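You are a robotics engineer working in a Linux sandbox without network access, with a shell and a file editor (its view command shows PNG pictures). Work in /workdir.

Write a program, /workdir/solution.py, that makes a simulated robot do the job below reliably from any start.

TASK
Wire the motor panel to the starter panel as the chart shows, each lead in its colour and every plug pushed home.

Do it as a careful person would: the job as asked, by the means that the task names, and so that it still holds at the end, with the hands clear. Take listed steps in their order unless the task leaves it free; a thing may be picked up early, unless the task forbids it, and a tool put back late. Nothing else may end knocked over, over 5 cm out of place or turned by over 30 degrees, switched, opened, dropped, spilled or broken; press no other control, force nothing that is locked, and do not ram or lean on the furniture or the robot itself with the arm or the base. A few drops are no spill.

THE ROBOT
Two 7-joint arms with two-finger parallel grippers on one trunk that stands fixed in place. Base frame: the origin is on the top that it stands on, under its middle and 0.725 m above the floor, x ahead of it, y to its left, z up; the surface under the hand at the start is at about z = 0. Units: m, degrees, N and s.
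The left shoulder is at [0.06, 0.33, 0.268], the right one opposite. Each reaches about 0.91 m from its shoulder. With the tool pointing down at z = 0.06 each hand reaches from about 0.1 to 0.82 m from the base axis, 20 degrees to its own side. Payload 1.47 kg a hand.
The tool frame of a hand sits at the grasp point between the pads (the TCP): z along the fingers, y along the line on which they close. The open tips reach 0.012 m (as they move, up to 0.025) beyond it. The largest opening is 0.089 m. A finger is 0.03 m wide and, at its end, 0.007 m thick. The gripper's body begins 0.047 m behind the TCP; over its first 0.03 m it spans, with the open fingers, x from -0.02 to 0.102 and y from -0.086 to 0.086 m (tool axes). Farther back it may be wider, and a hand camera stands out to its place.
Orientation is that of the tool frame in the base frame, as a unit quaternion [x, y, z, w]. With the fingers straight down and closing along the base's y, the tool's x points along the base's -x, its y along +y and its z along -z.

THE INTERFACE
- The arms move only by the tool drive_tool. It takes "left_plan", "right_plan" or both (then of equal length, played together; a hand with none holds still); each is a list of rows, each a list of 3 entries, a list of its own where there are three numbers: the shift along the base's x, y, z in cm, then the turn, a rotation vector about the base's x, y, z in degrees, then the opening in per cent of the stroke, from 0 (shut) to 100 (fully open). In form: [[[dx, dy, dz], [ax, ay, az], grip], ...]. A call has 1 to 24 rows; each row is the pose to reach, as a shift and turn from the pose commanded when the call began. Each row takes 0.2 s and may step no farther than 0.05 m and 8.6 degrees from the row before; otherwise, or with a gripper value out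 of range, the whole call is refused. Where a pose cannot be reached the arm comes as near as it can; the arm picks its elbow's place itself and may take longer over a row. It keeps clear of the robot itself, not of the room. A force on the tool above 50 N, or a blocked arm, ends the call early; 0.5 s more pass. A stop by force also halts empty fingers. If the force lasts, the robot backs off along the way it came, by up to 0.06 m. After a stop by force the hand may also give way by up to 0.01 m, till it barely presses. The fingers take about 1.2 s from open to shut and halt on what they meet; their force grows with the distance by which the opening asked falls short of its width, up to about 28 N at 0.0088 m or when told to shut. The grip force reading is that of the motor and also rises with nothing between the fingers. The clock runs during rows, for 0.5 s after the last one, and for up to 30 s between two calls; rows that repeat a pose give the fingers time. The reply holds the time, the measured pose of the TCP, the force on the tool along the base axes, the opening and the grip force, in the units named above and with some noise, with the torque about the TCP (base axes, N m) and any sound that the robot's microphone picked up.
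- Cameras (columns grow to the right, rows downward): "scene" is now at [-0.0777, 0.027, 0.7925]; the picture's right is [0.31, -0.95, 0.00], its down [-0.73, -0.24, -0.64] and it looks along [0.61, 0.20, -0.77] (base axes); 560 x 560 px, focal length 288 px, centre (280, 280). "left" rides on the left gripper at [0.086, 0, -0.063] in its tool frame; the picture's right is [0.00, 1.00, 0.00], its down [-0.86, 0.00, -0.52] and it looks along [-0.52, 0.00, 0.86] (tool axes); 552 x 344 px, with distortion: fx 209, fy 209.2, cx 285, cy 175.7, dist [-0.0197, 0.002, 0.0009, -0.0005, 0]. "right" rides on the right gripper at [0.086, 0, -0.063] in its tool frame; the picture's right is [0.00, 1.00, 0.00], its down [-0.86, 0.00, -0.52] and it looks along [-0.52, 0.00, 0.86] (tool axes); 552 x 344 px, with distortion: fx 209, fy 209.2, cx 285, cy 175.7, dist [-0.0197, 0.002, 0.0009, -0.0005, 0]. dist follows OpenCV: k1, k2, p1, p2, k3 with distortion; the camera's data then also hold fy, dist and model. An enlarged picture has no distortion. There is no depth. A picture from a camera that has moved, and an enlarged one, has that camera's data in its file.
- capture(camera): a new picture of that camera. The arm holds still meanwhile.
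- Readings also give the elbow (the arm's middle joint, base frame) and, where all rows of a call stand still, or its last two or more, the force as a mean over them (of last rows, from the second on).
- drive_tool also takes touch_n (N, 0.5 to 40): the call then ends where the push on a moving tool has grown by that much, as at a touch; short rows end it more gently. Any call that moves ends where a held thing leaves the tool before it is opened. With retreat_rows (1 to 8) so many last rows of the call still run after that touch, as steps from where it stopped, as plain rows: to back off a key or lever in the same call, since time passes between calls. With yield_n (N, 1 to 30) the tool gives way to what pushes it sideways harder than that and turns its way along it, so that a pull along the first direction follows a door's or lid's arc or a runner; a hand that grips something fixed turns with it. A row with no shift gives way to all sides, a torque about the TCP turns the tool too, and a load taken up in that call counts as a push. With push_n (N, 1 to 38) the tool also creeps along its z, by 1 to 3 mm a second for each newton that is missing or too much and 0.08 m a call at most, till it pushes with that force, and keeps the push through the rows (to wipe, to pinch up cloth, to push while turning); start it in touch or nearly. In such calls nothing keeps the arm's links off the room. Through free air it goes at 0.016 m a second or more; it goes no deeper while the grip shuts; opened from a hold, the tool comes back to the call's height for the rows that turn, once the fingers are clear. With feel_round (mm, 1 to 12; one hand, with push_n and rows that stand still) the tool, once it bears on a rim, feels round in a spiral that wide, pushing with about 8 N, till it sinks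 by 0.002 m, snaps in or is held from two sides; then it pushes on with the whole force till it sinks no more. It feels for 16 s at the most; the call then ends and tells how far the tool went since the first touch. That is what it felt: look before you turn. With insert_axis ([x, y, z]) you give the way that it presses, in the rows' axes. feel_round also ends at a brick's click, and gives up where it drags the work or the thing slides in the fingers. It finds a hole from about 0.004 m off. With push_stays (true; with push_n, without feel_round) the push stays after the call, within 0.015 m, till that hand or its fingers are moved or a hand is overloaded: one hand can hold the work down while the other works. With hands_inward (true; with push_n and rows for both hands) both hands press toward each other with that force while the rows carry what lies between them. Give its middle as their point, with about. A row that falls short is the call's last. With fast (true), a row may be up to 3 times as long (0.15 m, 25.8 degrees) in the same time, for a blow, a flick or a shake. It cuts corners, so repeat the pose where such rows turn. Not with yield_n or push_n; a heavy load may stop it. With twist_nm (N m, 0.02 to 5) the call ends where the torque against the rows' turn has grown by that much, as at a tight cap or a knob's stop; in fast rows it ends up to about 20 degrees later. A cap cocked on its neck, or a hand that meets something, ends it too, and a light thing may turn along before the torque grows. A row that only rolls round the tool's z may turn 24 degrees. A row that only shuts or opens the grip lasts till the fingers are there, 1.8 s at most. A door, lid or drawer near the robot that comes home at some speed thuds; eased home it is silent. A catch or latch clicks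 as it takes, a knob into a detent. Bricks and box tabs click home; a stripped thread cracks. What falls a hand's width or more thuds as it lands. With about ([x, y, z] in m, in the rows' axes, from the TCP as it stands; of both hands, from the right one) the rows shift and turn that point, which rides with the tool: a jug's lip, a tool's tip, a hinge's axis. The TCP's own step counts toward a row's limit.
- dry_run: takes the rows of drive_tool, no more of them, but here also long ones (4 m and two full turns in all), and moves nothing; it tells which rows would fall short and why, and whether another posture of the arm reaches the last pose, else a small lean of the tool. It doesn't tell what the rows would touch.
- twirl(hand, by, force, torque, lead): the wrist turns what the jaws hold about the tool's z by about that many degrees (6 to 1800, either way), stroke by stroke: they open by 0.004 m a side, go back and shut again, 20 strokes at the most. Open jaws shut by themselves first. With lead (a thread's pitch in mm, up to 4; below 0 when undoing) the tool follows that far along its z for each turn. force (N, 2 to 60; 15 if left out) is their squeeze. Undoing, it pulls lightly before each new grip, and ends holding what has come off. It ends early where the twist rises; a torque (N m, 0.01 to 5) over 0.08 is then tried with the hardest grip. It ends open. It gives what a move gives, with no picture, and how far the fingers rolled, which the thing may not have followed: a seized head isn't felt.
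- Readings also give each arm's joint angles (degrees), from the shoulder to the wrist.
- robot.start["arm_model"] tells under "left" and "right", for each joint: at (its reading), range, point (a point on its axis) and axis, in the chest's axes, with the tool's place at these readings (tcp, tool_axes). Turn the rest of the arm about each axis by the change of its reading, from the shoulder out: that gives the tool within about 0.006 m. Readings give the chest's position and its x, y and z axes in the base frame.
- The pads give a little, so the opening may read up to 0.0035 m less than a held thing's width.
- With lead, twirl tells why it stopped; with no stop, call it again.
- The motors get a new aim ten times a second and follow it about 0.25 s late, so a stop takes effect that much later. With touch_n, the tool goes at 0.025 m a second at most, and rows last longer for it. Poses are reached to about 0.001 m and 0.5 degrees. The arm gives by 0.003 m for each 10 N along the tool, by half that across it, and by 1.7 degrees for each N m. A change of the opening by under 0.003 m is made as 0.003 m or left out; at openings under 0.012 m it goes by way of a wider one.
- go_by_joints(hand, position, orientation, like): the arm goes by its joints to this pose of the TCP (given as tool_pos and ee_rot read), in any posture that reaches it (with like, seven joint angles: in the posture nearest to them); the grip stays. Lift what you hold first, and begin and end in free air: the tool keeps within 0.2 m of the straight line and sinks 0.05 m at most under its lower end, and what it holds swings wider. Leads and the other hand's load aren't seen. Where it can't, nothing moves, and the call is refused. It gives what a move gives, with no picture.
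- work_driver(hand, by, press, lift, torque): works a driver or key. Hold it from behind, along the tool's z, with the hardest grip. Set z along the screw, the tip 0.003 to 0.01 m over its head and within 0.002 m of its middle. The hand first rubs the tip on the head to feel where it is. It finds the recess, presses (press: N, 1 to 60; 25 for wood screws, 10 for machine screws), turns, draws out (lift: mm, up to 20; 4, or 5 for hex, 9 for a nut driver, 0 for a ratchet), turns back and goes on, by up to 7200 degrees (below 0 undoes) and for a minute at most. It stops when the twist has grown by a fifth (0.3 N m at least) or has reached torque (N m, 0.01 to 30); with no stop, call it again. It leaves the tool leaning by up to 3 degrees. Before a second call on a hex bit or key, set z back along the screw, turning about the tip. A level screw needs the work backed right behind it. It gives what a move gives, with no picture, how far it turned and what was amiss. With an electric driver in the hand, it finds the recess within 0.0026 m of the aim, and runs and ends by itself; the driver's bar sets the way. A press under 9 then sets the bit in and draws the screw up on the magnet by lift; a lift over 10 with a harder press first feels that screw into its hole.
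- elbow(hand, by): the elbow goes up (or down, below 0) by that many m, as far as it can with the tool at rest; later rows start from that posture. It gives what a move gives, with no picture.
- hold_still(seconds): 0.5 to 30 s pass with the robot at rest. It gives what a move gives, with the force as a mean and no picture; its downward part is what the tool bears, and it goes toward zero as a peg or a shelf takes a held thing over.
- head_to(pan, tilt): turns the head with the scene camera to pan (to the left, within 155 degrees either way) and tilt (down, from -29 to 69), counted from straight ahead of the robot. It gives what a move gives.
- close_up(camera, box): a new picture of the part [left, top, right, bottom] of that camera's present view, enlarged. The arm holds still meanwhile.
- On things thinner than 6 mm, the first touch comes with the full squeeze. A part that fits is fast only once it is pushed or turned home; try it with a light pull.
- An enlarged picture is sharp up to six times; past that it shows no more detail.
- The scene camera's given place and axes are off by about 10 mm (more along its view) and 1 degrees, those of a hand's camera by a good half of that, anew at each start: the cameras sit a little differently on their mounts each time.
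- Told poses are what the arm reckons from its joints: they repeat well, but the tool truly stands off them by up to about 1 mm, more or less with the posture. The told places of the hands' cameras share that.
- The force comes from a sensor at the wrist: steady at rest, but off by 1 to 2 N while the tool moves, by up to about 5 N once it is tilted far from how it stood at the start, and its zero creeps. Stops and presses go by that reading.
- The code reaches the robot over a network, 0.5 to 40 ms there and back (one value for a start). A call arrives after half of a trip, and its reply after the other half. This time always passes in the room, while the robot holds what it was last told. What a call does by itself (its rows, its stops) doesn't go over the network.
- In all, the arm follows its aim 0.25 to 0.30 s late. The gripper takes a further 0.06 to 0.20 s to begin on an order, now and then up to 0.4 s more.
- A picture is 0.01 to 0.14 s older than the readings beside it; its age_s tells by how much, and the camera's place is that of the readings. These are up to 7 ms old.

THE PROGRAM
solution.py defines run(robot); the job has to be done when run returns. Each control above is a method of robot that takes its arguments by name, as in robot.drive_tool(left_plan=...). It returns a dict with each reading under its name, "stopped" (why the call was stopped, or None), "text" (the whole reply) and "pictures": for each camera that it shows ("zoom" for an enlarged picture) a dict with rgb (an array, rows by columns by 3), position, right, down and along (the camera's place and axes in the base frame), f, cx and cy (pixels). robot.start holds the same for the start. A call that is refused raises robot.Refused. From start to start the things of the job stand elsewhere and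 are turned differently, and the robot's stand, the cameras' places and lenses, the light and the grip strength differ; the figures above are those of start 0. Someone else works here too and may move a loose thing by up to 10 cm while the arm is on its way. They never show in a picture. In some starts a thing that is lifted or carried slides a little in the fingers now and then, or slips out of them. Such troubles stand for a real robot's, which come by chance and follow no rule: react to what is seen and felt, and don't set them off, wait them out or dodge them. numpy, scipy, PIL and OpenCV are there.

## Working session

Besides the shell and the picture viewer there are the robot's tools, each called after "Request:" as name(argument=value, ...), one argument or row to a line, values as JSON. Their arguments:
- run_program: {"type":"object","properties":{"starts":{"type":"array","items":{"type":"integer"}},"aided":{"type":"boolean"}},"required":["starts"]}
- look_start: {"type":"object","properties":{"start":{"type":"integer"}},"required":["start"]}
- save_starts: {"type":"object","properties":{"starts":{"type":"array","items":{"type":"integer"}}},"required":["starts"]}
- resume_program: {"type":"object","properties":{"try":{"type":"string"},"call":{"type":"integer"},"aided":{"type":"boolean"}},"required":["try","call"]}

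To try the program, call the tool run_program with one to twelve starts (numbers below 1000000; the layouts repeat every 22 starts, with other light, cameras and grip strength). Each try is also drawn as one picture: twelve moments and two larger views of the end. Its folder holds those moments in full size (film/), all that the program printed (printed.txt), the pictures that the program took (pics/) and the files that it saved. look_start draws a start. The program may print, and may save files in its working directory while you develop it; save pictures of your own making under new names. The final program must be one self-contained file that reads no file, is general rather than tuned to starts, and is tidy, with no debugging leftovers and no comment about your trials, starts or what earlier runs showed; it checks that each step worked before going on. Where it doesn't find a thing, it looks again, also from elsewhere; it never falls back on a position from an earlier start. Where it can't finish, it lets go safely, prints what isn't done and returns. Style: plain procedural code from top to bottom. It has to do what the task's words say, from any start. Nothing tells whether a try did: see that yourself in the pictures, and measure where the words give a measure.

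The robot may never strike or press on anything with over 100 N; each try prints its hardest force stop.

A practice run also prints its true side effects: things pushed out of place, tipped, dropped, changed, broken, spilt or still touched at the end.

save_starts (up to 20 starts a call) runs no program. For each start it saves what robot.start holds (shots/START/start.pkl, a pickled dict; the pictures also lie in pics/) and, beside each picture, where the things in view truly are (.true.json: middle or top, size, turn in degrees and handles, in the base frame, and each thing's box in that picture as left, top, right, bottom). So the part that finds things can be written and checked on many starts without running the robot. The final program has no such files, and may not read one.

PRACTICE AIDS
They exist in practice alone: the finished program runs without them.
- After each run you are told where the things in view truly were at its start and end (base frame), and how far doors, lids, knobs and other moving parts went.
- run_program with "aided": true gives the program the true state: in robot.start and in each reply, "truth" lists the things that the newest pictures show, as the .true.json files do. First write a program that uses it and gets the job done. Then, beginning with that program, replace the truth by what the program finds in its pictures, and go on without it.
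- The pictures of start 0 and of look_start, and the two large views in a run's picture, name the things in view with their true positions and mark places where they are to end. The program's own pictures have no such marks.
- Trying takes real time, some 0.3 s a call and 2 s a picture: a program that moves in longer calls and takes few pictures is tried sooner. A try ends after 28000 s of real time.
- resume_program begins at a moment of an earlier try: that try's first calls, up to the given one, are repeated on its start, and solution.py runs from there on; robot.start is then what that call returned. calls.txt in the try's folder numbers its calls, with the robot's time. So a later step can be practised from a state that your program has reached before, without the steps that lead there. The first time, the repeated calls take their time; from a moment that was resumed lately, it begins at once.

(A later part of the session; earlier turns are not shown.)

```bash
cd /workdir; cp -r src src_v5; ls; wc -l src/*; cat build.sh; cat dev_trace.py
```

```text
build.sh
dev_run_survey.py
dev_trace.py
exp.sh
exp1.py
exp2.py
exp3.py
exp_begin.py
exp_cals.py
exp_common.py
exp_d1.py
exp_h1.py
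exp_h2.py
exp_i1.py
exp_i2.py
exp_ops.py
exp_sw.py
mkcal.py
pics
runs
shots
solution.py
src
src_v1
src_v2
src_v3a
src_v3pre
src_v4
src_v5
start0
steps.txt
tmp
   51 src/p0_head.py
   51 src/p1_cam.py
   99 src/p2_sock.py
  191 src/p3_leads.py
   72 src/p3z_chart.py
  137 src/p4_move.py
   58 src/p5_start.py
  228 src/p6_plan.py
  280 src/p7_work.py
 1167 total
#!/bin/bash
cd /workdir; cat src/p*.py dev_trace.py > solution.py; python -m pyflakes solution.py 2>/dev/null; python -c "import ast;ast.parse(open('/workdir/solution.py').read())"; wc -l solution.py


import os, pickle
STEPS = int(open('/workdir/steps.txt').read())


def log(*a):
    open('log.txt', 'a').write(' '.join(str(x) for x in a) + '\n')


def trace(job):
    r = job['now']
    extra = [l[:130] for l in r['text'].split('\n') if not l.startswith(('left_', 'right_', 'chest', 'head pan', 'clock', 'left joints', 'right joints', 'hardest', 'stops so'))]
    log('      ', r['clock'], r['left_tool_pos'], np.round(read_angles(job, job['angles'][0])), 'F', r['left_contact_force'], 'w', r['left_gripper_width'], extra or '', 'J', [round(a) for a in r.get('left_joint angles', [])])


def keep(job):
    pickle.dump({k: v for k, v in job.items() if k not in ('robot', 'now')}, open('job_%07.1f.pkl' % job['now']['clock'], 'wb'))


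def restore(job):
    if job['now']['clock'] < 5:
        return False
    import glob
    run = open('/workdir/resume.txt').read().strip()
    f = min(glob.glob(f'/workdir/runs/{run}/job_*.pkl'), key=lambda f: abs(float(f[-11:-4]) - job['now']['clock']))
    job.update(pickle.load(open(f, 'rb')))
    log('restored', f)
    return True


np.set_printoptions(precision=4, suppress=True, linewidth=170, legacy='1.25')
```

```bash
cd /workdir; cat src/p0* src/p1* src/p2*
```

```text
"""Wires the motor panel to the starter panel as the chart shows."""
from itertools import combinations, product

import cv2
import numpy as np
from scipy import ndimage
from scipy.optimize import least_squares, linear_sum_assignment
from scipy.spatial.transform import Rotation as Rot

UP = np.array([0.0, 0.0, 1.0])

# The leads' colours in print, as shares of the paper's red, green and blue.
INKS = {'brown': (0.57, 0.42, 0.35), 'black': (0.31, 0.31, 0.33), 'grey': (0.72, 0.75, 0.79), 'red': (0.92, 0.31, 0.31),
        'yellow': (1.0, 0.92, 0.2), 'blue': (0.27, 0.48, 0.94), 'green': (0.27, 0.72, 0.36)}
COLOURS = list(INKS)

# The panels: height and spacing of the sockets, and the size of a panel's box.
SOCKET_Z, PITCH = 0.05, 0.034
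PANEL_HALF, PANEL_DEPTH, PANEL_TOP = 0.127, 0.062, 0.112

# A plug, measured along its axis from its middle toward the pin.
PIN_TIP, BODY_FRONT, BODY_REAR, PLUG_REAR = 0.0285, 0.012, -0.0205, -0.0285
PLUG_WIDTH, PLUG_Z = 0.0124, 0.0062
EVERY_YAW = range(0, 360, 10)

# A cord is followed in steps; so many of them lead from a plug to its middle.
CORD_STEP, HALF_CORD = 0.0075, 25

# The left arm and its hand.
SHOULDER = np.array([0.06, 0.33, 0.268])
POSTURE = [5, 0, 0, 110, 35, 70, 80]
CAMERA_IN_TOOL = np.array([0.086, 0, -0.063])
FINGER_TIP = 0.0257
OPEN, AJAR, NARROW, SHUT = 100, 24, 20, 0

# The work: how far behind its middle a plug is gripped, the height of the hand that carries it, the room that the
# fingers need beside a wired cord, and how far out from the panels the strip of table lies that no wired cord covers.
GRIP_BACK, CARRY_Z, ROOM, STRIP = 0.011, 0.145, 0.04, 0.225

# The height of the hand at which a lead that is held by a plug hangs clear of the others, and where its other plug
# then comes to lie, seen from the hand, if the cord bends left (1) or right (-1).
HANG_Z, LANDS_AT = 0.495, {1: (-0.02, 0.037, 0), -1: (0.02, 0.07, 0)}

# How far out from a panel the fingers hold a plug: with its pin just clear, half in and home, and by its neck.
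BEFORE_SOCKET, HALF_HOME, HOME, BY_NECK = 0.0455, 0.03, 0.025, 0.059

# The steps of a push, and about how far the arm gives for each newton.
PUSHES, GIVE = (10, 16, 20, 23, 26, 29), 0.00035

# How many steps of work are tried before giving up.
MOST_STEPS = 70


# ---------------------------------------------------------------- cameras

def unit(v):
    return np.asarray(v, float) / np.linalg.norm(v)


def camera(pic, mount):
    """A picture's camera, corrected by the mount's error (turn and shift in the camera's own axes)."""
    told = np.array([pic['right'], pic['down'], pic['along']], float)
    return {'axes': Rot.from_rotvec(mount[:3]).as_matrix() @ told,
            'at': np.array(pic['position'], float) + mount[3:] @ told,
            'K': np.array([[pic['f'], 0, pic['cx']], [0, pic.get('fy', pic['f']), pic['cy']], [0, 0, 1.0]]),
            'dist': np.array(pic.get('dist', np.zeros(5)), float),
            'rgb': pic['rgb']}


def project(cam, points):
    q = (np.asarray(points, float) - cam['at']) @ cam['axes'].T
    depth = np.maximum(q[..., 2], 1e-4)
    x, y = np.clip(q[..., 0] / depth, -3, 3), np.clip(q[..., 1] / depth, -3, 3)
    k1, k2, p1, p2, k3 = cam['dist']
    r2 = x * x + y * y
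    radial = 1 + r2 * (k1 + r2 * (k2 + r2 * k3))
    u = x * radial + 2 * p1 * x * y + p2 * (r2 + 2 * x * x)
    v = y * radial + 2 * p2 * x * y + p1 * (r2 + 2 * y * y)
    K = cam['K']
    return np.stack([K[0, 0] * u + K[0, 2], K[1, 1] * v + K[1, 2]], -1)


def on_plane(cam, pixels, point, normal):
    """Where the rays through these pixels meet a plane."""
    flat = cv2.undistortPoints(np.reshape(pixels, (-1, 1, 2)).astype(float), cam['K'], cam['dist']).reshape(-1, 2)
    rays = np.c_[flat, np.ones(len(flat))] @ cam['axes']
    hits = cam['at'] + rays * (np.dot(point - cam['at'], normal) / (rays @ normal))[:, None]
    return hits.reshape(np.shape(pixels)[:-1] + (3,))


def grid(corner, across, down, width, height):
    """Points of a plane, one for each pixel of a picture of that plane."""
    return corner + np.arange(width)[None, :, None] * across + np.arange(height)[:, None, None] * down


def sample(cam, points, image=None):
    """The picture (or an image of its size) at these points, and which of them are in view."""
    image = cam['rgb'] if image is None else image
    uv = project(cam, points).astype(np.float32)
    seen = (uv >= 0).all(-1) & (uv[..., 0] <= image.shape[1] - 1) & (uv[..., 1] <= image.shape[0] - 1)
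    return cv2.remap(image.astype(np.float32), uv[..., 0], uv[..., 1], cv2.INTER_LINEAR,
                     borderMode=cv2.BORDER_REPLICATE), seen


# ---------------------------------------------------------------- panels and chart

def find_socket_rows(cam):
    """Rows of seven evenly spaced round sockets, as points at the sockets' height."""
    red = cv2.GaussianBlur(cam['rgb'][..., 0], (0, 0), 0.8)
    plate = cv2.morphologyEx(red, cv2.MORPH_CLOSE, np.ones((19, 19), np.uint8))
    spots = []
    for level in (0.5, 0.6, 0.7):
        for outline in cv2.findContours((red < level * plate).astype(np.uint8), cv2.RETR_LIST, cv2.CHAIN_APPROX_NONE)[0]:
            area = cv2.contourArea(outline)
            if len(outline) < 12 or not 30 < area < 500:
                continue
            middle, (a, b), _ = cv2.fitEllipse(outline)
            if min(a, b) > 0.45 * max(a, b) and abs(area / (np.pi * a * b / 4) - 1) < 0.06:
                spot = on_plane(cam, np.array(middle), SOCKET_Z * UP, UP)
                if all(np.linalg.norm(spot - other) > 0.01 for other in spots):
                    spots.append(spot)
    spots, rows = np.reshape(spots, (-1, 3)), []
    for first in spots:
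        for last in spots:
            if abs(np.linalg.norm(last - first) - 6 * PITCH) < 0.025 and np.cross(last - first, cam['at'] - first)[2] > 0:
                row = np.linspace(first, last, 7)
                miss = np.linalg.norm(row[:, None] - spots, axis=2).min(1)
                if (miss < 0.004).sum() >= 6:
                    rows.append((np.minimum(miss, 0.01).sum(), row))
    kept = []
    for _, row in sorted(rows, key=lambda item: item[0]):
        if all(np.linalg.norm(row[3] - other[3]) > 6 * PITCH for other in kept):
            kept.append(row)
    return sorted(kept, key=lambda row: row[3, 0])


def panel_axes(panel):
    """Unit vectors along a panel's row of sockets and out of its face; a panel is (x, y, z, yaw, pitch)."""
    along = np.array([np.cos(panel[3]), np.sin(panel[3]), 0])
    return along, np.cross(UP, along)


def panel_sockets(panel):
    return panel[:3] + np.arange(-3, 4)[:, None] * panel[4] * panel_axes(panel)[0]


def socket_pixel(cam, guess, along, out):
    """The pixel of a socket's middle, from a circle fitted to its rim; None unless the whole rim shows."""
    step, half = 0.00025, 80
    patch, seen = sample(cam, grid(guess - half * step * (along + UP), step * along, step * UP, 2 * half + 1, 2 * half + 1))
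    red = cv2.GaussianBlur(patch[..., 0], (0, 0), 1.5)
    disc = cv2.circle(np.zeros((81, 81), np.float32), (40, 40), 38, 1.0, -1)
    match = cv2.matchTemplate(-red, disc, cv2.TM_CCOEFF_NORMED)
    middle = np.array(cv2.minMaxLoc(match)[3], float) + 40
    turn = np.linspace(0, 2 * np.pi, 48, endpoint=False)
    spokes, radii = np.c_[np.cos(turn), np.sin(turn)], np.arange(26, 53.0)
    for _ in range(2):
        at = (middle + spokes[:, None] * radii[None, :, None]).astype(np.float32)
        lines = cv2.remap(red, at[..., 0], at[..., 1], cv2.INTER_LINEAR, borderMode=cv2.BORDER_REPLICATE)
        inner, outer = np.median(lines[:, :3]), np.median(lines[:, -5:])
        if outer < 1.4 * inner + 5:
            return None
        rim = radii[0] + np.clip((outer - lines - 0.2 * (outer - inner)) / (0.6 * (outer - inner)), 0, 1).sum(1)
        model = np.c_[spokes, np.ones(48), np.cos(2 * turn), np.sin(2 * turn)]
        fit = np.linalg.lstsq(model, rim, rcond=None)[0]
        middle = middle + fit[:2]
    inside = cv2.circle(np.zeros(seen.shape, np.uint8), tuple(int(v) for v in middle), 48, 1, -1) > 0
    if np.std(rim - model @ fit) > 1.5 or abs(fit[2] - 39) > 6 or not seen[inside].all():
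        return None
    return project(cam, guess + (middle[0] - half) * step * along + (middle[1] - half) * step * UP)


def calibrate(pics, panels, mount):
    """Fits the hand camera's mount and both panels to the sockets seen from several sides."""
    for _ in range(3):
        sights = []
        for pic in pics:
            cam, found = camera(pic, mount), {}
            for n, panel in enumerate(panels):
                along, out = panel_axes(panel)
                for k, guess in enumerate(panel_sockets(panel)):
                    if np.linalg.norm(guess - cam['at']) < 0.42 and unit(cam['at'] - guess) @ out > 0.5:
                        pixel = socket_pixel(cam, guess, along, out)
                        if pixel is not None:
                            found[7 * n + k] = pixel
            if len(found) >= 3:
                sights.append((pic, list(found), np.array(list(found.values()))))

        def misses(x):
            sockets = np.vstack([panel_sockets(x[6:11]), panel_sockets(x[11:16])])
            slack = x[16:].reshape(-1, 6)
            parts = [(project(camera(pic, x[:6] + own), sockets[which]) - pixels).ravel() / 0.15
                     for (pic, which, pixels), own in zip(sights, slack)]
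            return np.concatenate(parts + [x[:3] / 0.012, x[3:6] / 0.006, slack[:, :3].ravel() / 0.0008,
                                           slack[:, 3:].ravel() / 0.0003, (x[[8, 13]] - SOCKET_Z) / 0.002])

        fit = least_squares(misses, np.r_[mount, panels[0], panels[1], np.zeros(6 * len(sights))],
                            loss='soft_l1', f_scale=2, x_scale=0.001)
        mount, panels = fit.x[:6], [fit.x[6:11], fit.x[11:16]]
    count = sum(len(which) for _, which, _ in sights)
    return mount, panels, count, 0.15 * np.median(np.abs(fit.fun[:2 * count])) if count else np.inf
```

```bash
cd /workdir; cat src/p3_* src/p3z*
```

```text
# ---------------------------------------------------------------- leads on the table

def ramp(value, low, high):
    return np.clip((value - low) / (high - low), 0, 1)


def panel_corners(panel, margin=0.0):
    along, out = panel_axes(panel)
    foot = panel[:3] * [1, 1, 0]
    return np.array([foot + a * (PANEL_HALF + margin) * along + b * out + c * UP for a in (-1, 1)
                     for b in (margin, -PANEL_DEPTH - margin) for c in (0, PANEL_TOP + margin)])


def colour_shares(ratio):
    """For colours given as ratios to a neutral ground's: how much each belongs to each of the leads' colours."""
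    red, green, blue = np.moveaxis(ratio, -1, 0)
    hue = np.degrees(np.arctan2(np.sqrt(3) * (green - blue), 2 * red - green - blue))
    spread, light = np.ptp(ratio, axis=-1), np.log(ratio.mean(-1))
    fullness = spread / ratio.max(-1)
    vivid = ramp(spread, 0.25, 0.5)
    return {'red': vivid * ((hue > -25) & (hue <= 8)),
            'brown': ramp(spread, 0.13, 0.26) * ((hue > 8) & (hue <= 34)),
            'yellow': vivid * ((hue > 34) & (hue <= 80)),
            'green': ramp(spread, 0.2, 0.4) * ((hue > 80) & (hue <= 170)),
            'blue': vivid * ramp(fullness, 0.15, 0.25) * ((hue > -170) & (hue <= -100)),
            'grey': (1 - ramp(fullness, 0.18, 0.26)) * ramp(light + np.clip(blue - red, -0.1, 0.1), 0.17, 0.32),
            'black': (1 - ramp(spread, 0.13, 0.22)) * ramp(2 * np.clip(np.log(blue / red), 0, 0.1) - light, 0.2, 0.5)}


def table_view(cam, panels, middle, half_x, half_y, step):
    """The level plane round a point seen from straight above, with a map of each lead colour; columns run along +x, rows along -y."""
    corner = np.add(middle, [-half_x, half_y, 0])
    points = grid(corner, np.array([step, 0, 0]), np.array([0, -step, 0]), int(2 * half_x / step), int(2 * half_y / step))
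    rgb, seen = sample(cam, points)
    hidden = np.zeros(cam['rgb'].shape[:2], np.uint8)
    for panel in panels:
        cv2.fillConvexPoly(hidden, cv2.convexHull(project(cam, panel_corners(panel, 0.003)).astype(np.int32)), 1)
    seen &= (sample(cam, points, hidden)[0] == 0) & (np.linalg.norm((points - SHOULDER)[..., :2], axis=2) > 0.085)
    logs = np.log(cv2.GaussianBlur(rgb, (0, 0), 0.0005 / step) + 6)
    if seen.sum() < 500:
        seen[:] = False
        tint = np.zeros_like(logs)
    else:
        cast = logs - logs.mean(2, keepdims=True)
        bare = seen & (np.linalg.norm(cast - np.median(cast[seen], 0), axis=2) < 0.14)
        bare = cv2.erode(bare.astype(np.uint8), np.ones((3, 3), np.uint8)) > 0
        nearest = ndimage.distance_transform_edt(~bare, return_distances=False, return_indices=True)
        shrink = step / 0.002
        small = cv2.resize(rgb[tuple(nearest)], None, fx=shrink, fy=shrink, interpolation=cv2.INTER_AREA)
        ground = cv2.GaussianBlur(cv2.medianBlur(small.astype(np.uint8), 31).astype(np.float32), (0, 0), 1.5)
        tint = logs - np.log(cv2.resize(ground, rgb.shape[1::-1], interpolation=cv2.INTER_LINEAR) + 6)
    maps = {name: (share * seen).astype(np.float32) for name, share in colour_shares(np.exp(tint)).items()}
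    solid = sum(maps.values()) - maps['black'] * ramp(tint.mean(2), -0.9, -0.6)
    return {'corner': corner, 'step': step, 'from': cam['at'], 'rgb': rgb, 'light': tint.mean(2) * seen, 'seen': seen, 'maps': maps,
            'solid': np.minimum(solid, 1)}


def plug_axes(yaw):
    """Unit vectors toward a plug's pin and across it; at yaw 0 the pin points along -y."""
    return np.array([[np.sin(yaw), -np.cos(yaw), 0.0], [np.cos(yaw), np.sin(yaw), 0.0]])


def view_at(view, image, points):
    """An image of a table view, read at these points; zero outside it."""
    pixels = ((np.asarray(points)[..., :2] - view['corner'][:2]) * [1, -1] / view['step']).astype(np.float32)
    return cv2.remap(image.astype(np.float32, copy=False), pixels.reshape(-1, 1, 2), None, cv2.INTER_LINEAR).reshape(pixels.shape[:-1])


def plug_parts():
    """The corners of a plug's cord, neck, body, pin and top face: along its axis, across it and upward."""
    turn = np.radians(np.arange(0, 360, 30))
    ring = np.c_[np.cos(turn), np.sin(turn)]
    square = np.array([(a * u, b * v) for u, v in ((1, 0.68), (0.68, 1)) for a in (-1, 1) for b in (-1, 1)]) * PLUG_WIDTH / 2
    return [np.array([(along, *point) for along, section in sections for point in section]) for sections in (
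        ((PLUG_REAR - 0.018, 0.0022 * ring), (PLUG_REAR, 0.0022 * ring)),
        ((PLUG_REAR, 0.0043 * ring), (BODY_REAR, 0.0043 * ring)),
        ((BODY_REAR, 0.75 * square), (BODY_REAR + 0.002, square), (BODY_FRONT, square)),
        ((BODY_FRONT, 0.002 * ring), (PIN_TIP, 0.0018 * ring)),
        ((BODY_REAR + 0.002, square[5::2]), (BODY_FRONT, square[5::2])))]


def plug_picture(view, at, yaw, parts, shades):
    """How a plug would look in a table view if it lay there, with its parts in these shades."""
    half, eye = int(0.052 / view['step']), view['from'] - at
    axes = np.array([*plug_axes(yaw), UP])
    canvas = np.zeros((4 * half + 2, 4 * half + 2), np.float32)
    for n in (0, 1, 2, 3, 4) if eye @ axes[0] > 0 else (3, 2, 1, 0, 4):
        corners = parts[n] @ axes
        flat = eye[:2] + (corners - eye)[:, :2] * eye[2] / (eye[2] - corners[:, 2:])
        pixels = 2 * (half + 0.25 + flat * [1, -1] / view['step'])
        cv2.fillConvexPoly(canvas, cv2.convexHull(np.int32(16 * pixels)), shades[n], shift=4)
    return cv2.resize(canvas, None, fx=0.5, fy=0.5, interpolation=cv2.INTER_AREA)


def detail(image, step):
    """An image without its grain and without its broad shading."""
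    return cv2.GaussianBlur(image, (0, 0), 0.0007 / step) - cv2.GaussianBlur(image, (0, 0), 0.007 / step)


def has_cord(view, plug):
    """How clearly a cord runs on behind a plug."""
    rear = plug['at'] + PLUG_REAR * plug_axes(plug['yaw'])[0]
    rays = [rear - np.outer([0.018, 0.024, 0.03], plug_axes(plug['yaw'] + turn)[0]) for turn in np.linspace(-0.5, 0.5, 17)]
    return view_at(view, view['maps'][plug['colour']], np.array(rays)).mean(1).max()


def find_plugs(view, colour, yaws=EVERY_YAW):
    """The plugs of one colour in a table view, best first; a score near 1 is a full match."""
    maps, step, parts = view['maps'], view['step'], plug_parts()
    if colour == 'black':
        others = np.minimum(sum(maps[name] for name in COLOURS if name not in ('black', 'grey')), 1)
        image, shades = np.clip(-view['light'], -0.5, 1) * (1 - others), (0.8, 0.6, 0.9, -0.5, 0.3)
    elif colour == 'grey':
        image, shades = maps[colour], (1, 1, 0.6, 0.8, 1)
    else:
        image, shades = maps[colour] - 0.5 * maps['grey'], (1, 1, 1, -0.4, 1)
    reach = int(0.018 / step)
    border = int(0.052 / step) + reach
    image = np.pad(detail(image.astype(np.float32), step), border)
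    thick, plugs = cv2.GaussianBlur(maps[colour], (0, 0), 0.004 / step), []
    for _ in range(6):
        _, most, _, (column, row) = cv2.minMaxLoc(thick)
        if most < 0.45:
            break
        cv2.circle(thick, (column, row), int(0.014 / step), 0, -1)
        patch = image[row:row + 2 * border + 1, column:column + 2 * border + 1]
        spot = view['corner'] + np.array([column, -row, 0]) * step

        def match(yaw):
            picture = plug_picture(view, spot, np.radians(yaw), parts, shades)
            pattern = detail(picture, step)
            _, fit, _, place = cv2.minMaxLoc(cv2.matchTemplate(patch, pattern, cv2.TM_CCORR) / np.linalg.norm(pattern))
            return fit, yaw, place, pattern, picture

        coarse, sightings = max(map(match, yaws), key=lambda fit: fit[0])[1], []
        for way in (coarse, coarse + 180) if yaws is EVERY_YAW else (coarse,):
            _, yaw, (left, top), pattern, picture = max(map(match, way + np.arange(-6, 7, 1.5)), key=lambda fit: fit[0])
            near = cv2.GaussianBlur(np.abs(picture), (0, 0), 0.002 / step) > 0.01
            seen = patch[top:top + len(pattern), left:left + len(pattern)][near]
            sightings.append({'colour': colour, 'at': spot + np.array([left - reach, reach - top, 0]) * step,
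                              'yaw': (np.radians(yaw) + np.pi) % (2 * np.pi) - np.pi,
                              'score': seen @ unit(pattern[near]) / (np.linalg.norm(seen) + 1e-6)})
        plugs.append(max(sightings, key=lambda plug: plug['score'] + 0.2 * has_cord(view, plug)))
    return distinct(plugs)


def distinct(plugs):
    """The plugs, best first, without second sightings of the same one."""
    kept = []
    for plug in sorted(plugs, key=lambda plug: -plug['score']):
        if not any((np.abs(plug_axes(other['yaw']) @ (plug['at'] - other['at'])) < [0.04, 0.011]).all() for other in kept):
            kept.append(plug)
    return kept


def views_at(views, images, points):
    """Images of several table views, each point read in the nearest view that shows it."""
    nearness = [view_at(view, view['seen'], points) / np.linalg.norm(points - view['from'], axis=-1) for view in views]
    return np.choose(np.argmax(nearness, 0), [view_at(view, image, points) for view, image in zip(views, images)])


def follow_cord(views, plug):
    """Points along a plug's cord to a little beyond its middle, the cord's heading at each, and how clearly it shows there."""
    ridges = [np.minimum(detail(view['maps'][plug['colour']], view['step']), 0.6) / 0.6 for view in views]
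    paths = np.array([[plug['at'] + PLUG_REAR * plug_axes(plug['yaw'])[0]]])
    headings, merit = np.array([[plug['yaw'] + np.pi / 2]]), np.zeros(1)
    for n in range(HALF_CORD + 7):
        turns = np.radians([-24, -15, -8, -3, 0, 3, 8, 15, 24]) * (2.5 if n < 2 else 1)
        heading = (headings[:, -1:] + turns).ravel()
        parent = np.arange(len(heading)) // len(turns)
        step = CORD_STEP * np.c_[np.cos(heading), np.sin(heading), 0 * heading]
        ahead = paths[parent, -1] + step
        merit = (merit[:, None] - 2 * turns ** 2).ravel() + views_at(views, ridges, np.array([ahead, ahead - step / 2])).mean(0)
        order = np.argsort(-merit)
        cells = np.round(np.c_[ahead[:, :2] / 0.0015, heading / 0.1])[order]
        kept = order[np.sort(np.unique(cells, axis=0, return_index=True)[1])[:200]]
        paths = np.concatenate([paths[parent[kept]], ahead[kept, None]], 1)
        headings, merit = np.c_[headings[parent[kept]], heading[kept]], merit[kept]
    return {'cord': paths[0], 'headings': headings[0], 'shows': np.clip(views_at(views, ridges, paths[0]), 0, 1)}


def lies_under(views, plug, other):
    """Whether the cord of another lead's plug runs over this plug's cord."""
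    own, top = (ndimage.zoom(each['cord'][:HALF_CORD + 2], (4, 1), order=1) for each in (plug, other))
    crossing = own[np.linalg.norm(own[:, None] - top, axis=2).min(1) < 0.002]
    if len(crossing) == 0:
        return False
    below, above = (views_at(views, [view['maps'][each['colour']] for view in views], crossing) for each in (plug, other))
    return bool(np.any(above - below > 0.4))


# ---------------------------------------------------------------- the chart

def on_white(image, width, height):
    """Print as it would look on evenly lit white paper; the window has to be larger than the print's strokes."""
    smooth = cv2.GaussianBlur(image.astype(np.float32), (0, 0), 0.6)
    return smooth / (cv2.morphologyEx(smooth, cv2.MORPH_CLOSE, np.ones((height, width), np.uint8)) + 1)


def find_bars(cam):
    """The long bars in a picture from top to bottom, each as the pixels of its left and right end."""
    ink, up, bars = on_white(cam['rgb'], 1, 31).min(2), unit(cam['axes'][:2] @ UP), []
    for level in (0.74, 0.66, 0.82, 0.58):
        mask = cv2.morphologyEx(np.uint8(ink < level), cv2.MORPH_CLOSE, np.ones((1, 7), np.uint8))
        for outline in cv2.findContours(mask, cv2.RETR_LIST, cv2.CHAIN_APPROX_NONE)[0]:
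            thick, long = sorted(cv2.minAreaRect(outline)[1])
            if long > 60 and 7 < long / max(thick, 1) < 20 and cv2.contourArea(outline) > 0.75 * thick * long:
                points = outline[:, 0].astype(np.float32)
                line = cv2.fitLine(points, cv2.DIST_L2, 0, 0.01, 0.01).ravel()
                way, offsets = line[:2] * np.sign(line[:2] @ [-up[1], up[0]]), points - line[2:]
                reach = offsets[np.abs(offsets @ [-way[1], way[0]]) < 1.5] @ way
                if all(np.linalg.norm(line[2:] - bar.mean(0)) > thick for bar in bars):
                    bars.append(line[2:] + np.outer([reach.min(), reach.max()], way))
    return np.float32(sorted(bars, key=lambda bar: -bar.mean(0) @ up))


def chart_sheet(cam):
    """The chart seen square on, as seven rows with a colour bar in the middle of each; None if it does not show."""
    bars, rows = find_bars(cam), np.float32([[(200, 30 + 60 * row), (600, 30 + 60 * row)] for row in range(7)])
    fits = []
    for top, bottom in combinations(bars, 2):
        warp = cv2.getPerspectiveTransform(np.vstack([top, bottom]), np.vstack(rows[[0, 6]]))
        misses = np.abs(cv2.perspectiveTransform(bars, warp) - rows[:, None]).max((2, 3)).min(1)
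        fits.append(((misses < 9).sum(), warp))
    count, warp = max(fits, key=lambda fit: fit[0], default=(0, None))
    return cv2.warpPerspective(cam['rgb'], warp, (800, 420), borderMode=cv2.BORDER_REPLICATE) if count >= 5 else None


def glyph(patch):
    """The print in a patch, cut to its bounds and brought to a standard size, for comparing by dot product."""
    dark = 1 - on_white(patch, 17, 17).max(2)
    count, labels, stats, _ = cv2.connectedComponentsWithStats(np.uint8(dark > 0.5 * dark.max()))
    tall = [k for k in range(1, count) if 0.3 < stats[k, cv2.CC_STAT_HEIGHT] / len(dark) < 0.97]
    if not tall:
        return np.zeros(40 * 24)
    left, top, width, height = cv2.boundingRect(np.uint8(np.isin(labels, tall)))
    shape = cv2.GaussianBlur(cv2.resize(dark[top:top + height, left:left + width], (40, 24), interpolation=cv2.INTER_AREA), (0, 0), 1.2)
    return unit(shape.ravel() - shape.mean())


def socket_labels(cam, panel):
    """The labels printed above a panel's sockets."""
    along, step = panel_axes(panel)[0], 0.0004
    return [glyph(sample(cam, grid(socket + 0.0165 * along + 0.0375 * UP, -step * along, -step * UP, 83, 66))[0])
            for socket in panel_sockets(panel)]


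def read_chart(cam, labels):
    """For each colour the numbers of its two sockets (0 to 6 on one panel, 7 to 13 on the other); None if unclear."""
    sheet = chart_sheet(cam)
    if sheet is None:
        return None
    inks = np.median(on_white(sheet, 1, 61).reshape(7, 60, 800, 3)[:, 22:38, np.r_[210:280, 520:590]], (1, 2))
    unlike = np.linalg.norm(inks[:, None] - list(INKS.values()), axis=2)
    rows, colours = linear_sum_assignment(unlike)
    likeness = np.array([glyph(row[:, left:left + 132]) for row in np.split(sheet, 7) for left in (60, 608)]) @ np.transpose(labels)
    cells, sockets = linear_sum_assignment(-likeness)
    pairs = np.sort(sockets.reshape(7, 2))
    if unlike[rows, colours].max() > 0.45 or likeness[cells, sockets].min() < 0.6 or (pairs // 7 != [0, 1]).any():
        return None
    return {COLOURS[colour]: tuple(pair.tolist()) for colour, pair in zip(colours, pairs)}
```

```bash
cd /workdir; cat src/p4* src/p5*
```

```text
# ---------------------------------------------------------------- moving the left hand

def attitude(angles):
    """The tool pointing down with its camera toward +y, leant toward -y (pitch) and +x (roll), then turned (yaw)."""
    yaw, pitch, roll = angles
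    return Rot.from_euler('xyz', [-pitch, -roll, yaw], degrees=True) * Rot.from_matrix([[0, 1, 0], [1, 0, 0], [0, 0, -1]])


def tool_at(job):
    return np.array(job['now']['left_tool_pos'])


def force_on_tool(job):
    return np.array(job['now']['left_contact_force'])


def note(job, reply):
    """Keeps a call's readings and the sounds that came with them."""
    job['now'] = reply
    job['sounds'] |= {sound for sound in ('snap', 'pop') if sound in str(reply.get('heard'))}
    trace(job)


def heard(job, sound):
    """Whether a sound has come since it was last asked about."""
    came = sound in job['sounds']
    job['sounds'].discard(sound)
    return came


def drive(job, rows, **options):
    """Plays rows on the left arm; tells whether they ran to their end."""
    note(job, job['robot'].drive_tool(left_plan=rows, **options))
    return not job['now']['stopped']


def nudge(job, shift, count, **options):
    """Shifts the commanded pose a little and holds it for so many rows."""
    return drive(job, [[(100 * np.array(shift)).tolist(), [0, 0, 0], job['opening']]] * count, **options)


def set_opening(job, opening):
    job['opening'] = opening
    nudge(job, (0, 0, 0), 1)


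def rows_to(job, points, angles, shares):
    """Rows for these shares of the way to the last point; points before it bend the way toward them."""
    back, rows = Rot.from_quat(job['now']['left_ee_rot']).inv(), []
    for share in shares:
        shifts = np.vstack([tool_at(job), points]) - tool_at(job)
        while len(shifts) > 1:
            shifts = shifts[:-1] + share * np.diff(shifts, axis=0)
        turn = attitude(job['angles'] + share * np.subtract(angles, job['angles'])) * back
        rows.append([(100 * shifts[0]).tolist(), turn.as_rotvec(degrees=True).tolist(), job['opening']])
    return rows


def read_angles(job, yaw_near):
    """The tool's yaw, pitch and roll, with the yaw counted within half a turn of the given one."""
    turn = Rot.from_quat(job['now']['left_ee_rot']) * attitude((0, 0, 0)).inv()
    pitch, roll, yaw = turn.as_euler('xyz', degrees=True) * [-1, -1, 1]
    return np.array([yaw_near + (yaw - yaw_near + 180) % 360 - 180, pitch, roll])


def move(job, position, angles=None, opening=None, **options):
    """Moves the tool in a straight line; tells whether it arrived."""
    angles = job['angles'] if angles is None else np.array(angles, float)
    job['opening'] = job['opening'] if opening is None else opening
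    share = 0
    while share < 1:
        job['angles'] = read_angles(job, job['angles'][0])
        count = int(max(np.linalg.norm(position - tool_at(job)) / 0.04, np.abs(angles - job['angles']).sum() / 7.5)) + 1
        shares = np.arange(1, min(count, 22) + 1) / count
        share, aim = shares[-1], job['angles'] + shares[-1] * (angles - job['angles'])
        arrived = drive(job, rows_to(job, position, angles, shares), **options)
        job['angles'] = read_angles(job, (aim[0] + job['angles'][0]) / 2)
        if not arrived or np.abs(job['angles'] - aim).max() > 4:
            return False
    job['angles'] = angles
    return np.linalg.norm(tool_at(job) - position) < 0.005


def glide(job, points, angles):
    """Moves the tool along a curve so gently that a hanging lead does not swing; tells whether it arrived."""
    job['angles'] = read_angles(job, job['angles'][0])
    rows = rows_to(job, points, angles, (1 - np.cos(np.linspace(0, np.pi, 25)[1:])) / 2)
    steps = np.linalg.norm(np.diff([row[:2] for row in rows], axis=0), axis=2).max(0)
    if steps[0] > 4.9 or steps[1] > 8.4:
        return move(job, points[-1], angles)
    arrived = drive(job, rows)
    job['angles'] = read_angles(job, (angles[0] + job['angles'][0]) / 2)
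    return arrived and np.linalg.norm(tool_at(job) - points[-1]) < 0.02


def go_by_joints(job, position, angles):
    """Takes the empty hand to a pose with the arm in its usual posture."""
    try:
        note(job, job['robot'].go_by_joints(hand='left', position=list(position), orientation=attitude(angles).as_quat().tolist(),
                                            like=POSTURE))
        job['angles'] = np.array(angles, float)
    except job['robot'].Refused as refusal:
        log('! refused', refusal)


def look(job, box=None):
    """A picture of the left hand's camera, whole or a part of it enlarged."""
    if box is None:
        return job['robot'].capture(camera='left')['pictures']['left']
    return job['robot'].close_up(camera='left', box=list(box))['pictures']['zoom']


def aim_camera(job, target, angles, distance, below):
    """Moves the camera to where it sees a point from that far, so many degrees below the picture's middle."""
    slant = np.radians(31 + below)
    seen_at = CAMERA_IN_TOOL + distance * np.array([-np.sin(slant), 0, np.cos(slant)])
    return move(job, target - attitude(angles).apply(seen_at), angles)


def in_reach(position, turn):
    """Whether the wrist is neither too near the shoulder nor too far from it, with the tool in this pose."""
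    axis = turn.apply(UP)
    arm = position - 0.247 * axis - SHOULDER
    return 0.156 < np.linalg.norm(arm - 0.076 * unit(arm - (arm @ axis) * axis)) < 0.64


def least_lean(position, yaw=0, pitch=0):
    """The angles that reach a point with the tool leaning least toward +x."""
    choices = [(yaw, pitch + lean * np.sin(np.radians(yaw)), lean * np.cos(np.radians(yaw))) for lean in range(0, 60, 5)]
    return next((angles for angles in choices if in_reach(position + [0.01, 0, 0.01], attitude(angles))), choices[-1])


def reach_to(job, position, yaw):
    """Moves the tool to a point, as upright as the arm allows; tells whether it arrived."""
    return move(job, position, least_lean(position, yaw))


# ---------------------------------------------------------------- getting ready

def park_right_hand(robot):
    shift = np.array([0.48, -0.14, 0.48]) - robot.start['right_tool_pos']
    count = min(int(np.linalg.norm(shift) / 0.04) + 1, 24)
    robot.drive_tool(right_plan=[[(100 * shift * k / count).tolist(), [0, 0, 0], OPEN] for k in range(1, count + 1)])


def find_panels(job):
    """Looks for the two rows of sockets; tells whether they were found."""
    go_by_joints(job, [0.5, 0.21, 0.25], (0, 35, 0))
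    for x, y, pitch, distance in ((0.5, 0.07, 35, 0.32), (0.5, 0.07, 45, 0.29), (0.44, 0.1, 35, 0.36), (0.56, 0.04, 35, 0.36)):
        aim_camera(job, np.array([x, y, SOCKET_Z]), (0, pitch, 0), distance, -15)
        rows = find_socket_rows(camera(look(job), job['mount']))
        if len(rows) == 2:
            job['panels'] = [np.r_[row[3], np.arctan2(*(row[6] - row[0])[1::-1]), np.linalg.norm(row[6] - row[0]) / 6] for row in rows]
            return True
    return False


def measure_panels(job):
    """Measures the sockets' places from several sides and takes the pictures of their labels."""
    pics, fronts = [], {}
    for extra in (0, 0.03):
        for n, yaw, pitch, below in ((0, 0, 50, -20), (0, -28, 30, -10), (0, 0, 5, 8), (1, 0, 5, 8), (1, 28, 30, -10), (1, 0, 50, -20)):
            aim_camera(job, job['panels'][n][:3], (yaw, pitch, 0), 0.22 + extra, below)
            pics.append(look(job))
            if pitch == 50:
                fronts[n] = look(job, (145, 20, 425, 196))
        job['mount'], job['panels'], count, error = calibrate(pics, job['panels'], job['mount'])
        log(job['mount'].tolist(), [p.tolist() for p in job['panels']], count, error)
        if count >= 35 and error < 0.25:
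            job['sockets'] = np.vstack([panel_sockets(panel) for panel in job['panels']])
            job['strip'] = job['sockets'][:, 1].mean() + STRIP
            job['labels'] = [label for n in (0, 1) for label in socket_labels(camera(fronts[n], job['mount']), job['panels'][n])]
            return True
    return False


def read_wiring(job):
    """Reads the chart behind the panels, and works out the line that each cord will take once it is wired."""
    for yaw, pitch, distance, half in ((10, 59, 0.43, 150), (30, 59, 0.43, 150), (20, 45, 0.43, 150), (5, 65, 0.5, 200)):
        aim_camera(job, job['panels'][1][:3] + [0.07, -0.25, 0.165], (yaw, pitch, 0), distance, -8)
        box = (285 - half, round(146 - 0.63 * half), 285 + half, round(146 + 0.63 * half))
        job['wiring'] = read_chart(camera(look(job, box), job['mount']), job['labels'])
        if job['wiring']:
            job['arcs'] = {colour: cord_arc(*job['sockets'][list(pair)]) for colour, pair in job['wiring'].items()}
            return True
    return False


def cord_arc(first, second):
    """The outline, seen from above and in mm, of a lead that hangs between two sockets."""
    half, turn = (second - first) / 2, np.linspace(0, np.pi, 20)[:, None]
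    bulge = (0.042 + np.sin(turn) * (0.245 - 1.03 * np.linalg.norm(half))) * unit(np.cross(UP, half))
    return np.float32(1000 * np.vstack([second, first + half + np.cos(turn) * half + bulge, first])[:, :2])
```

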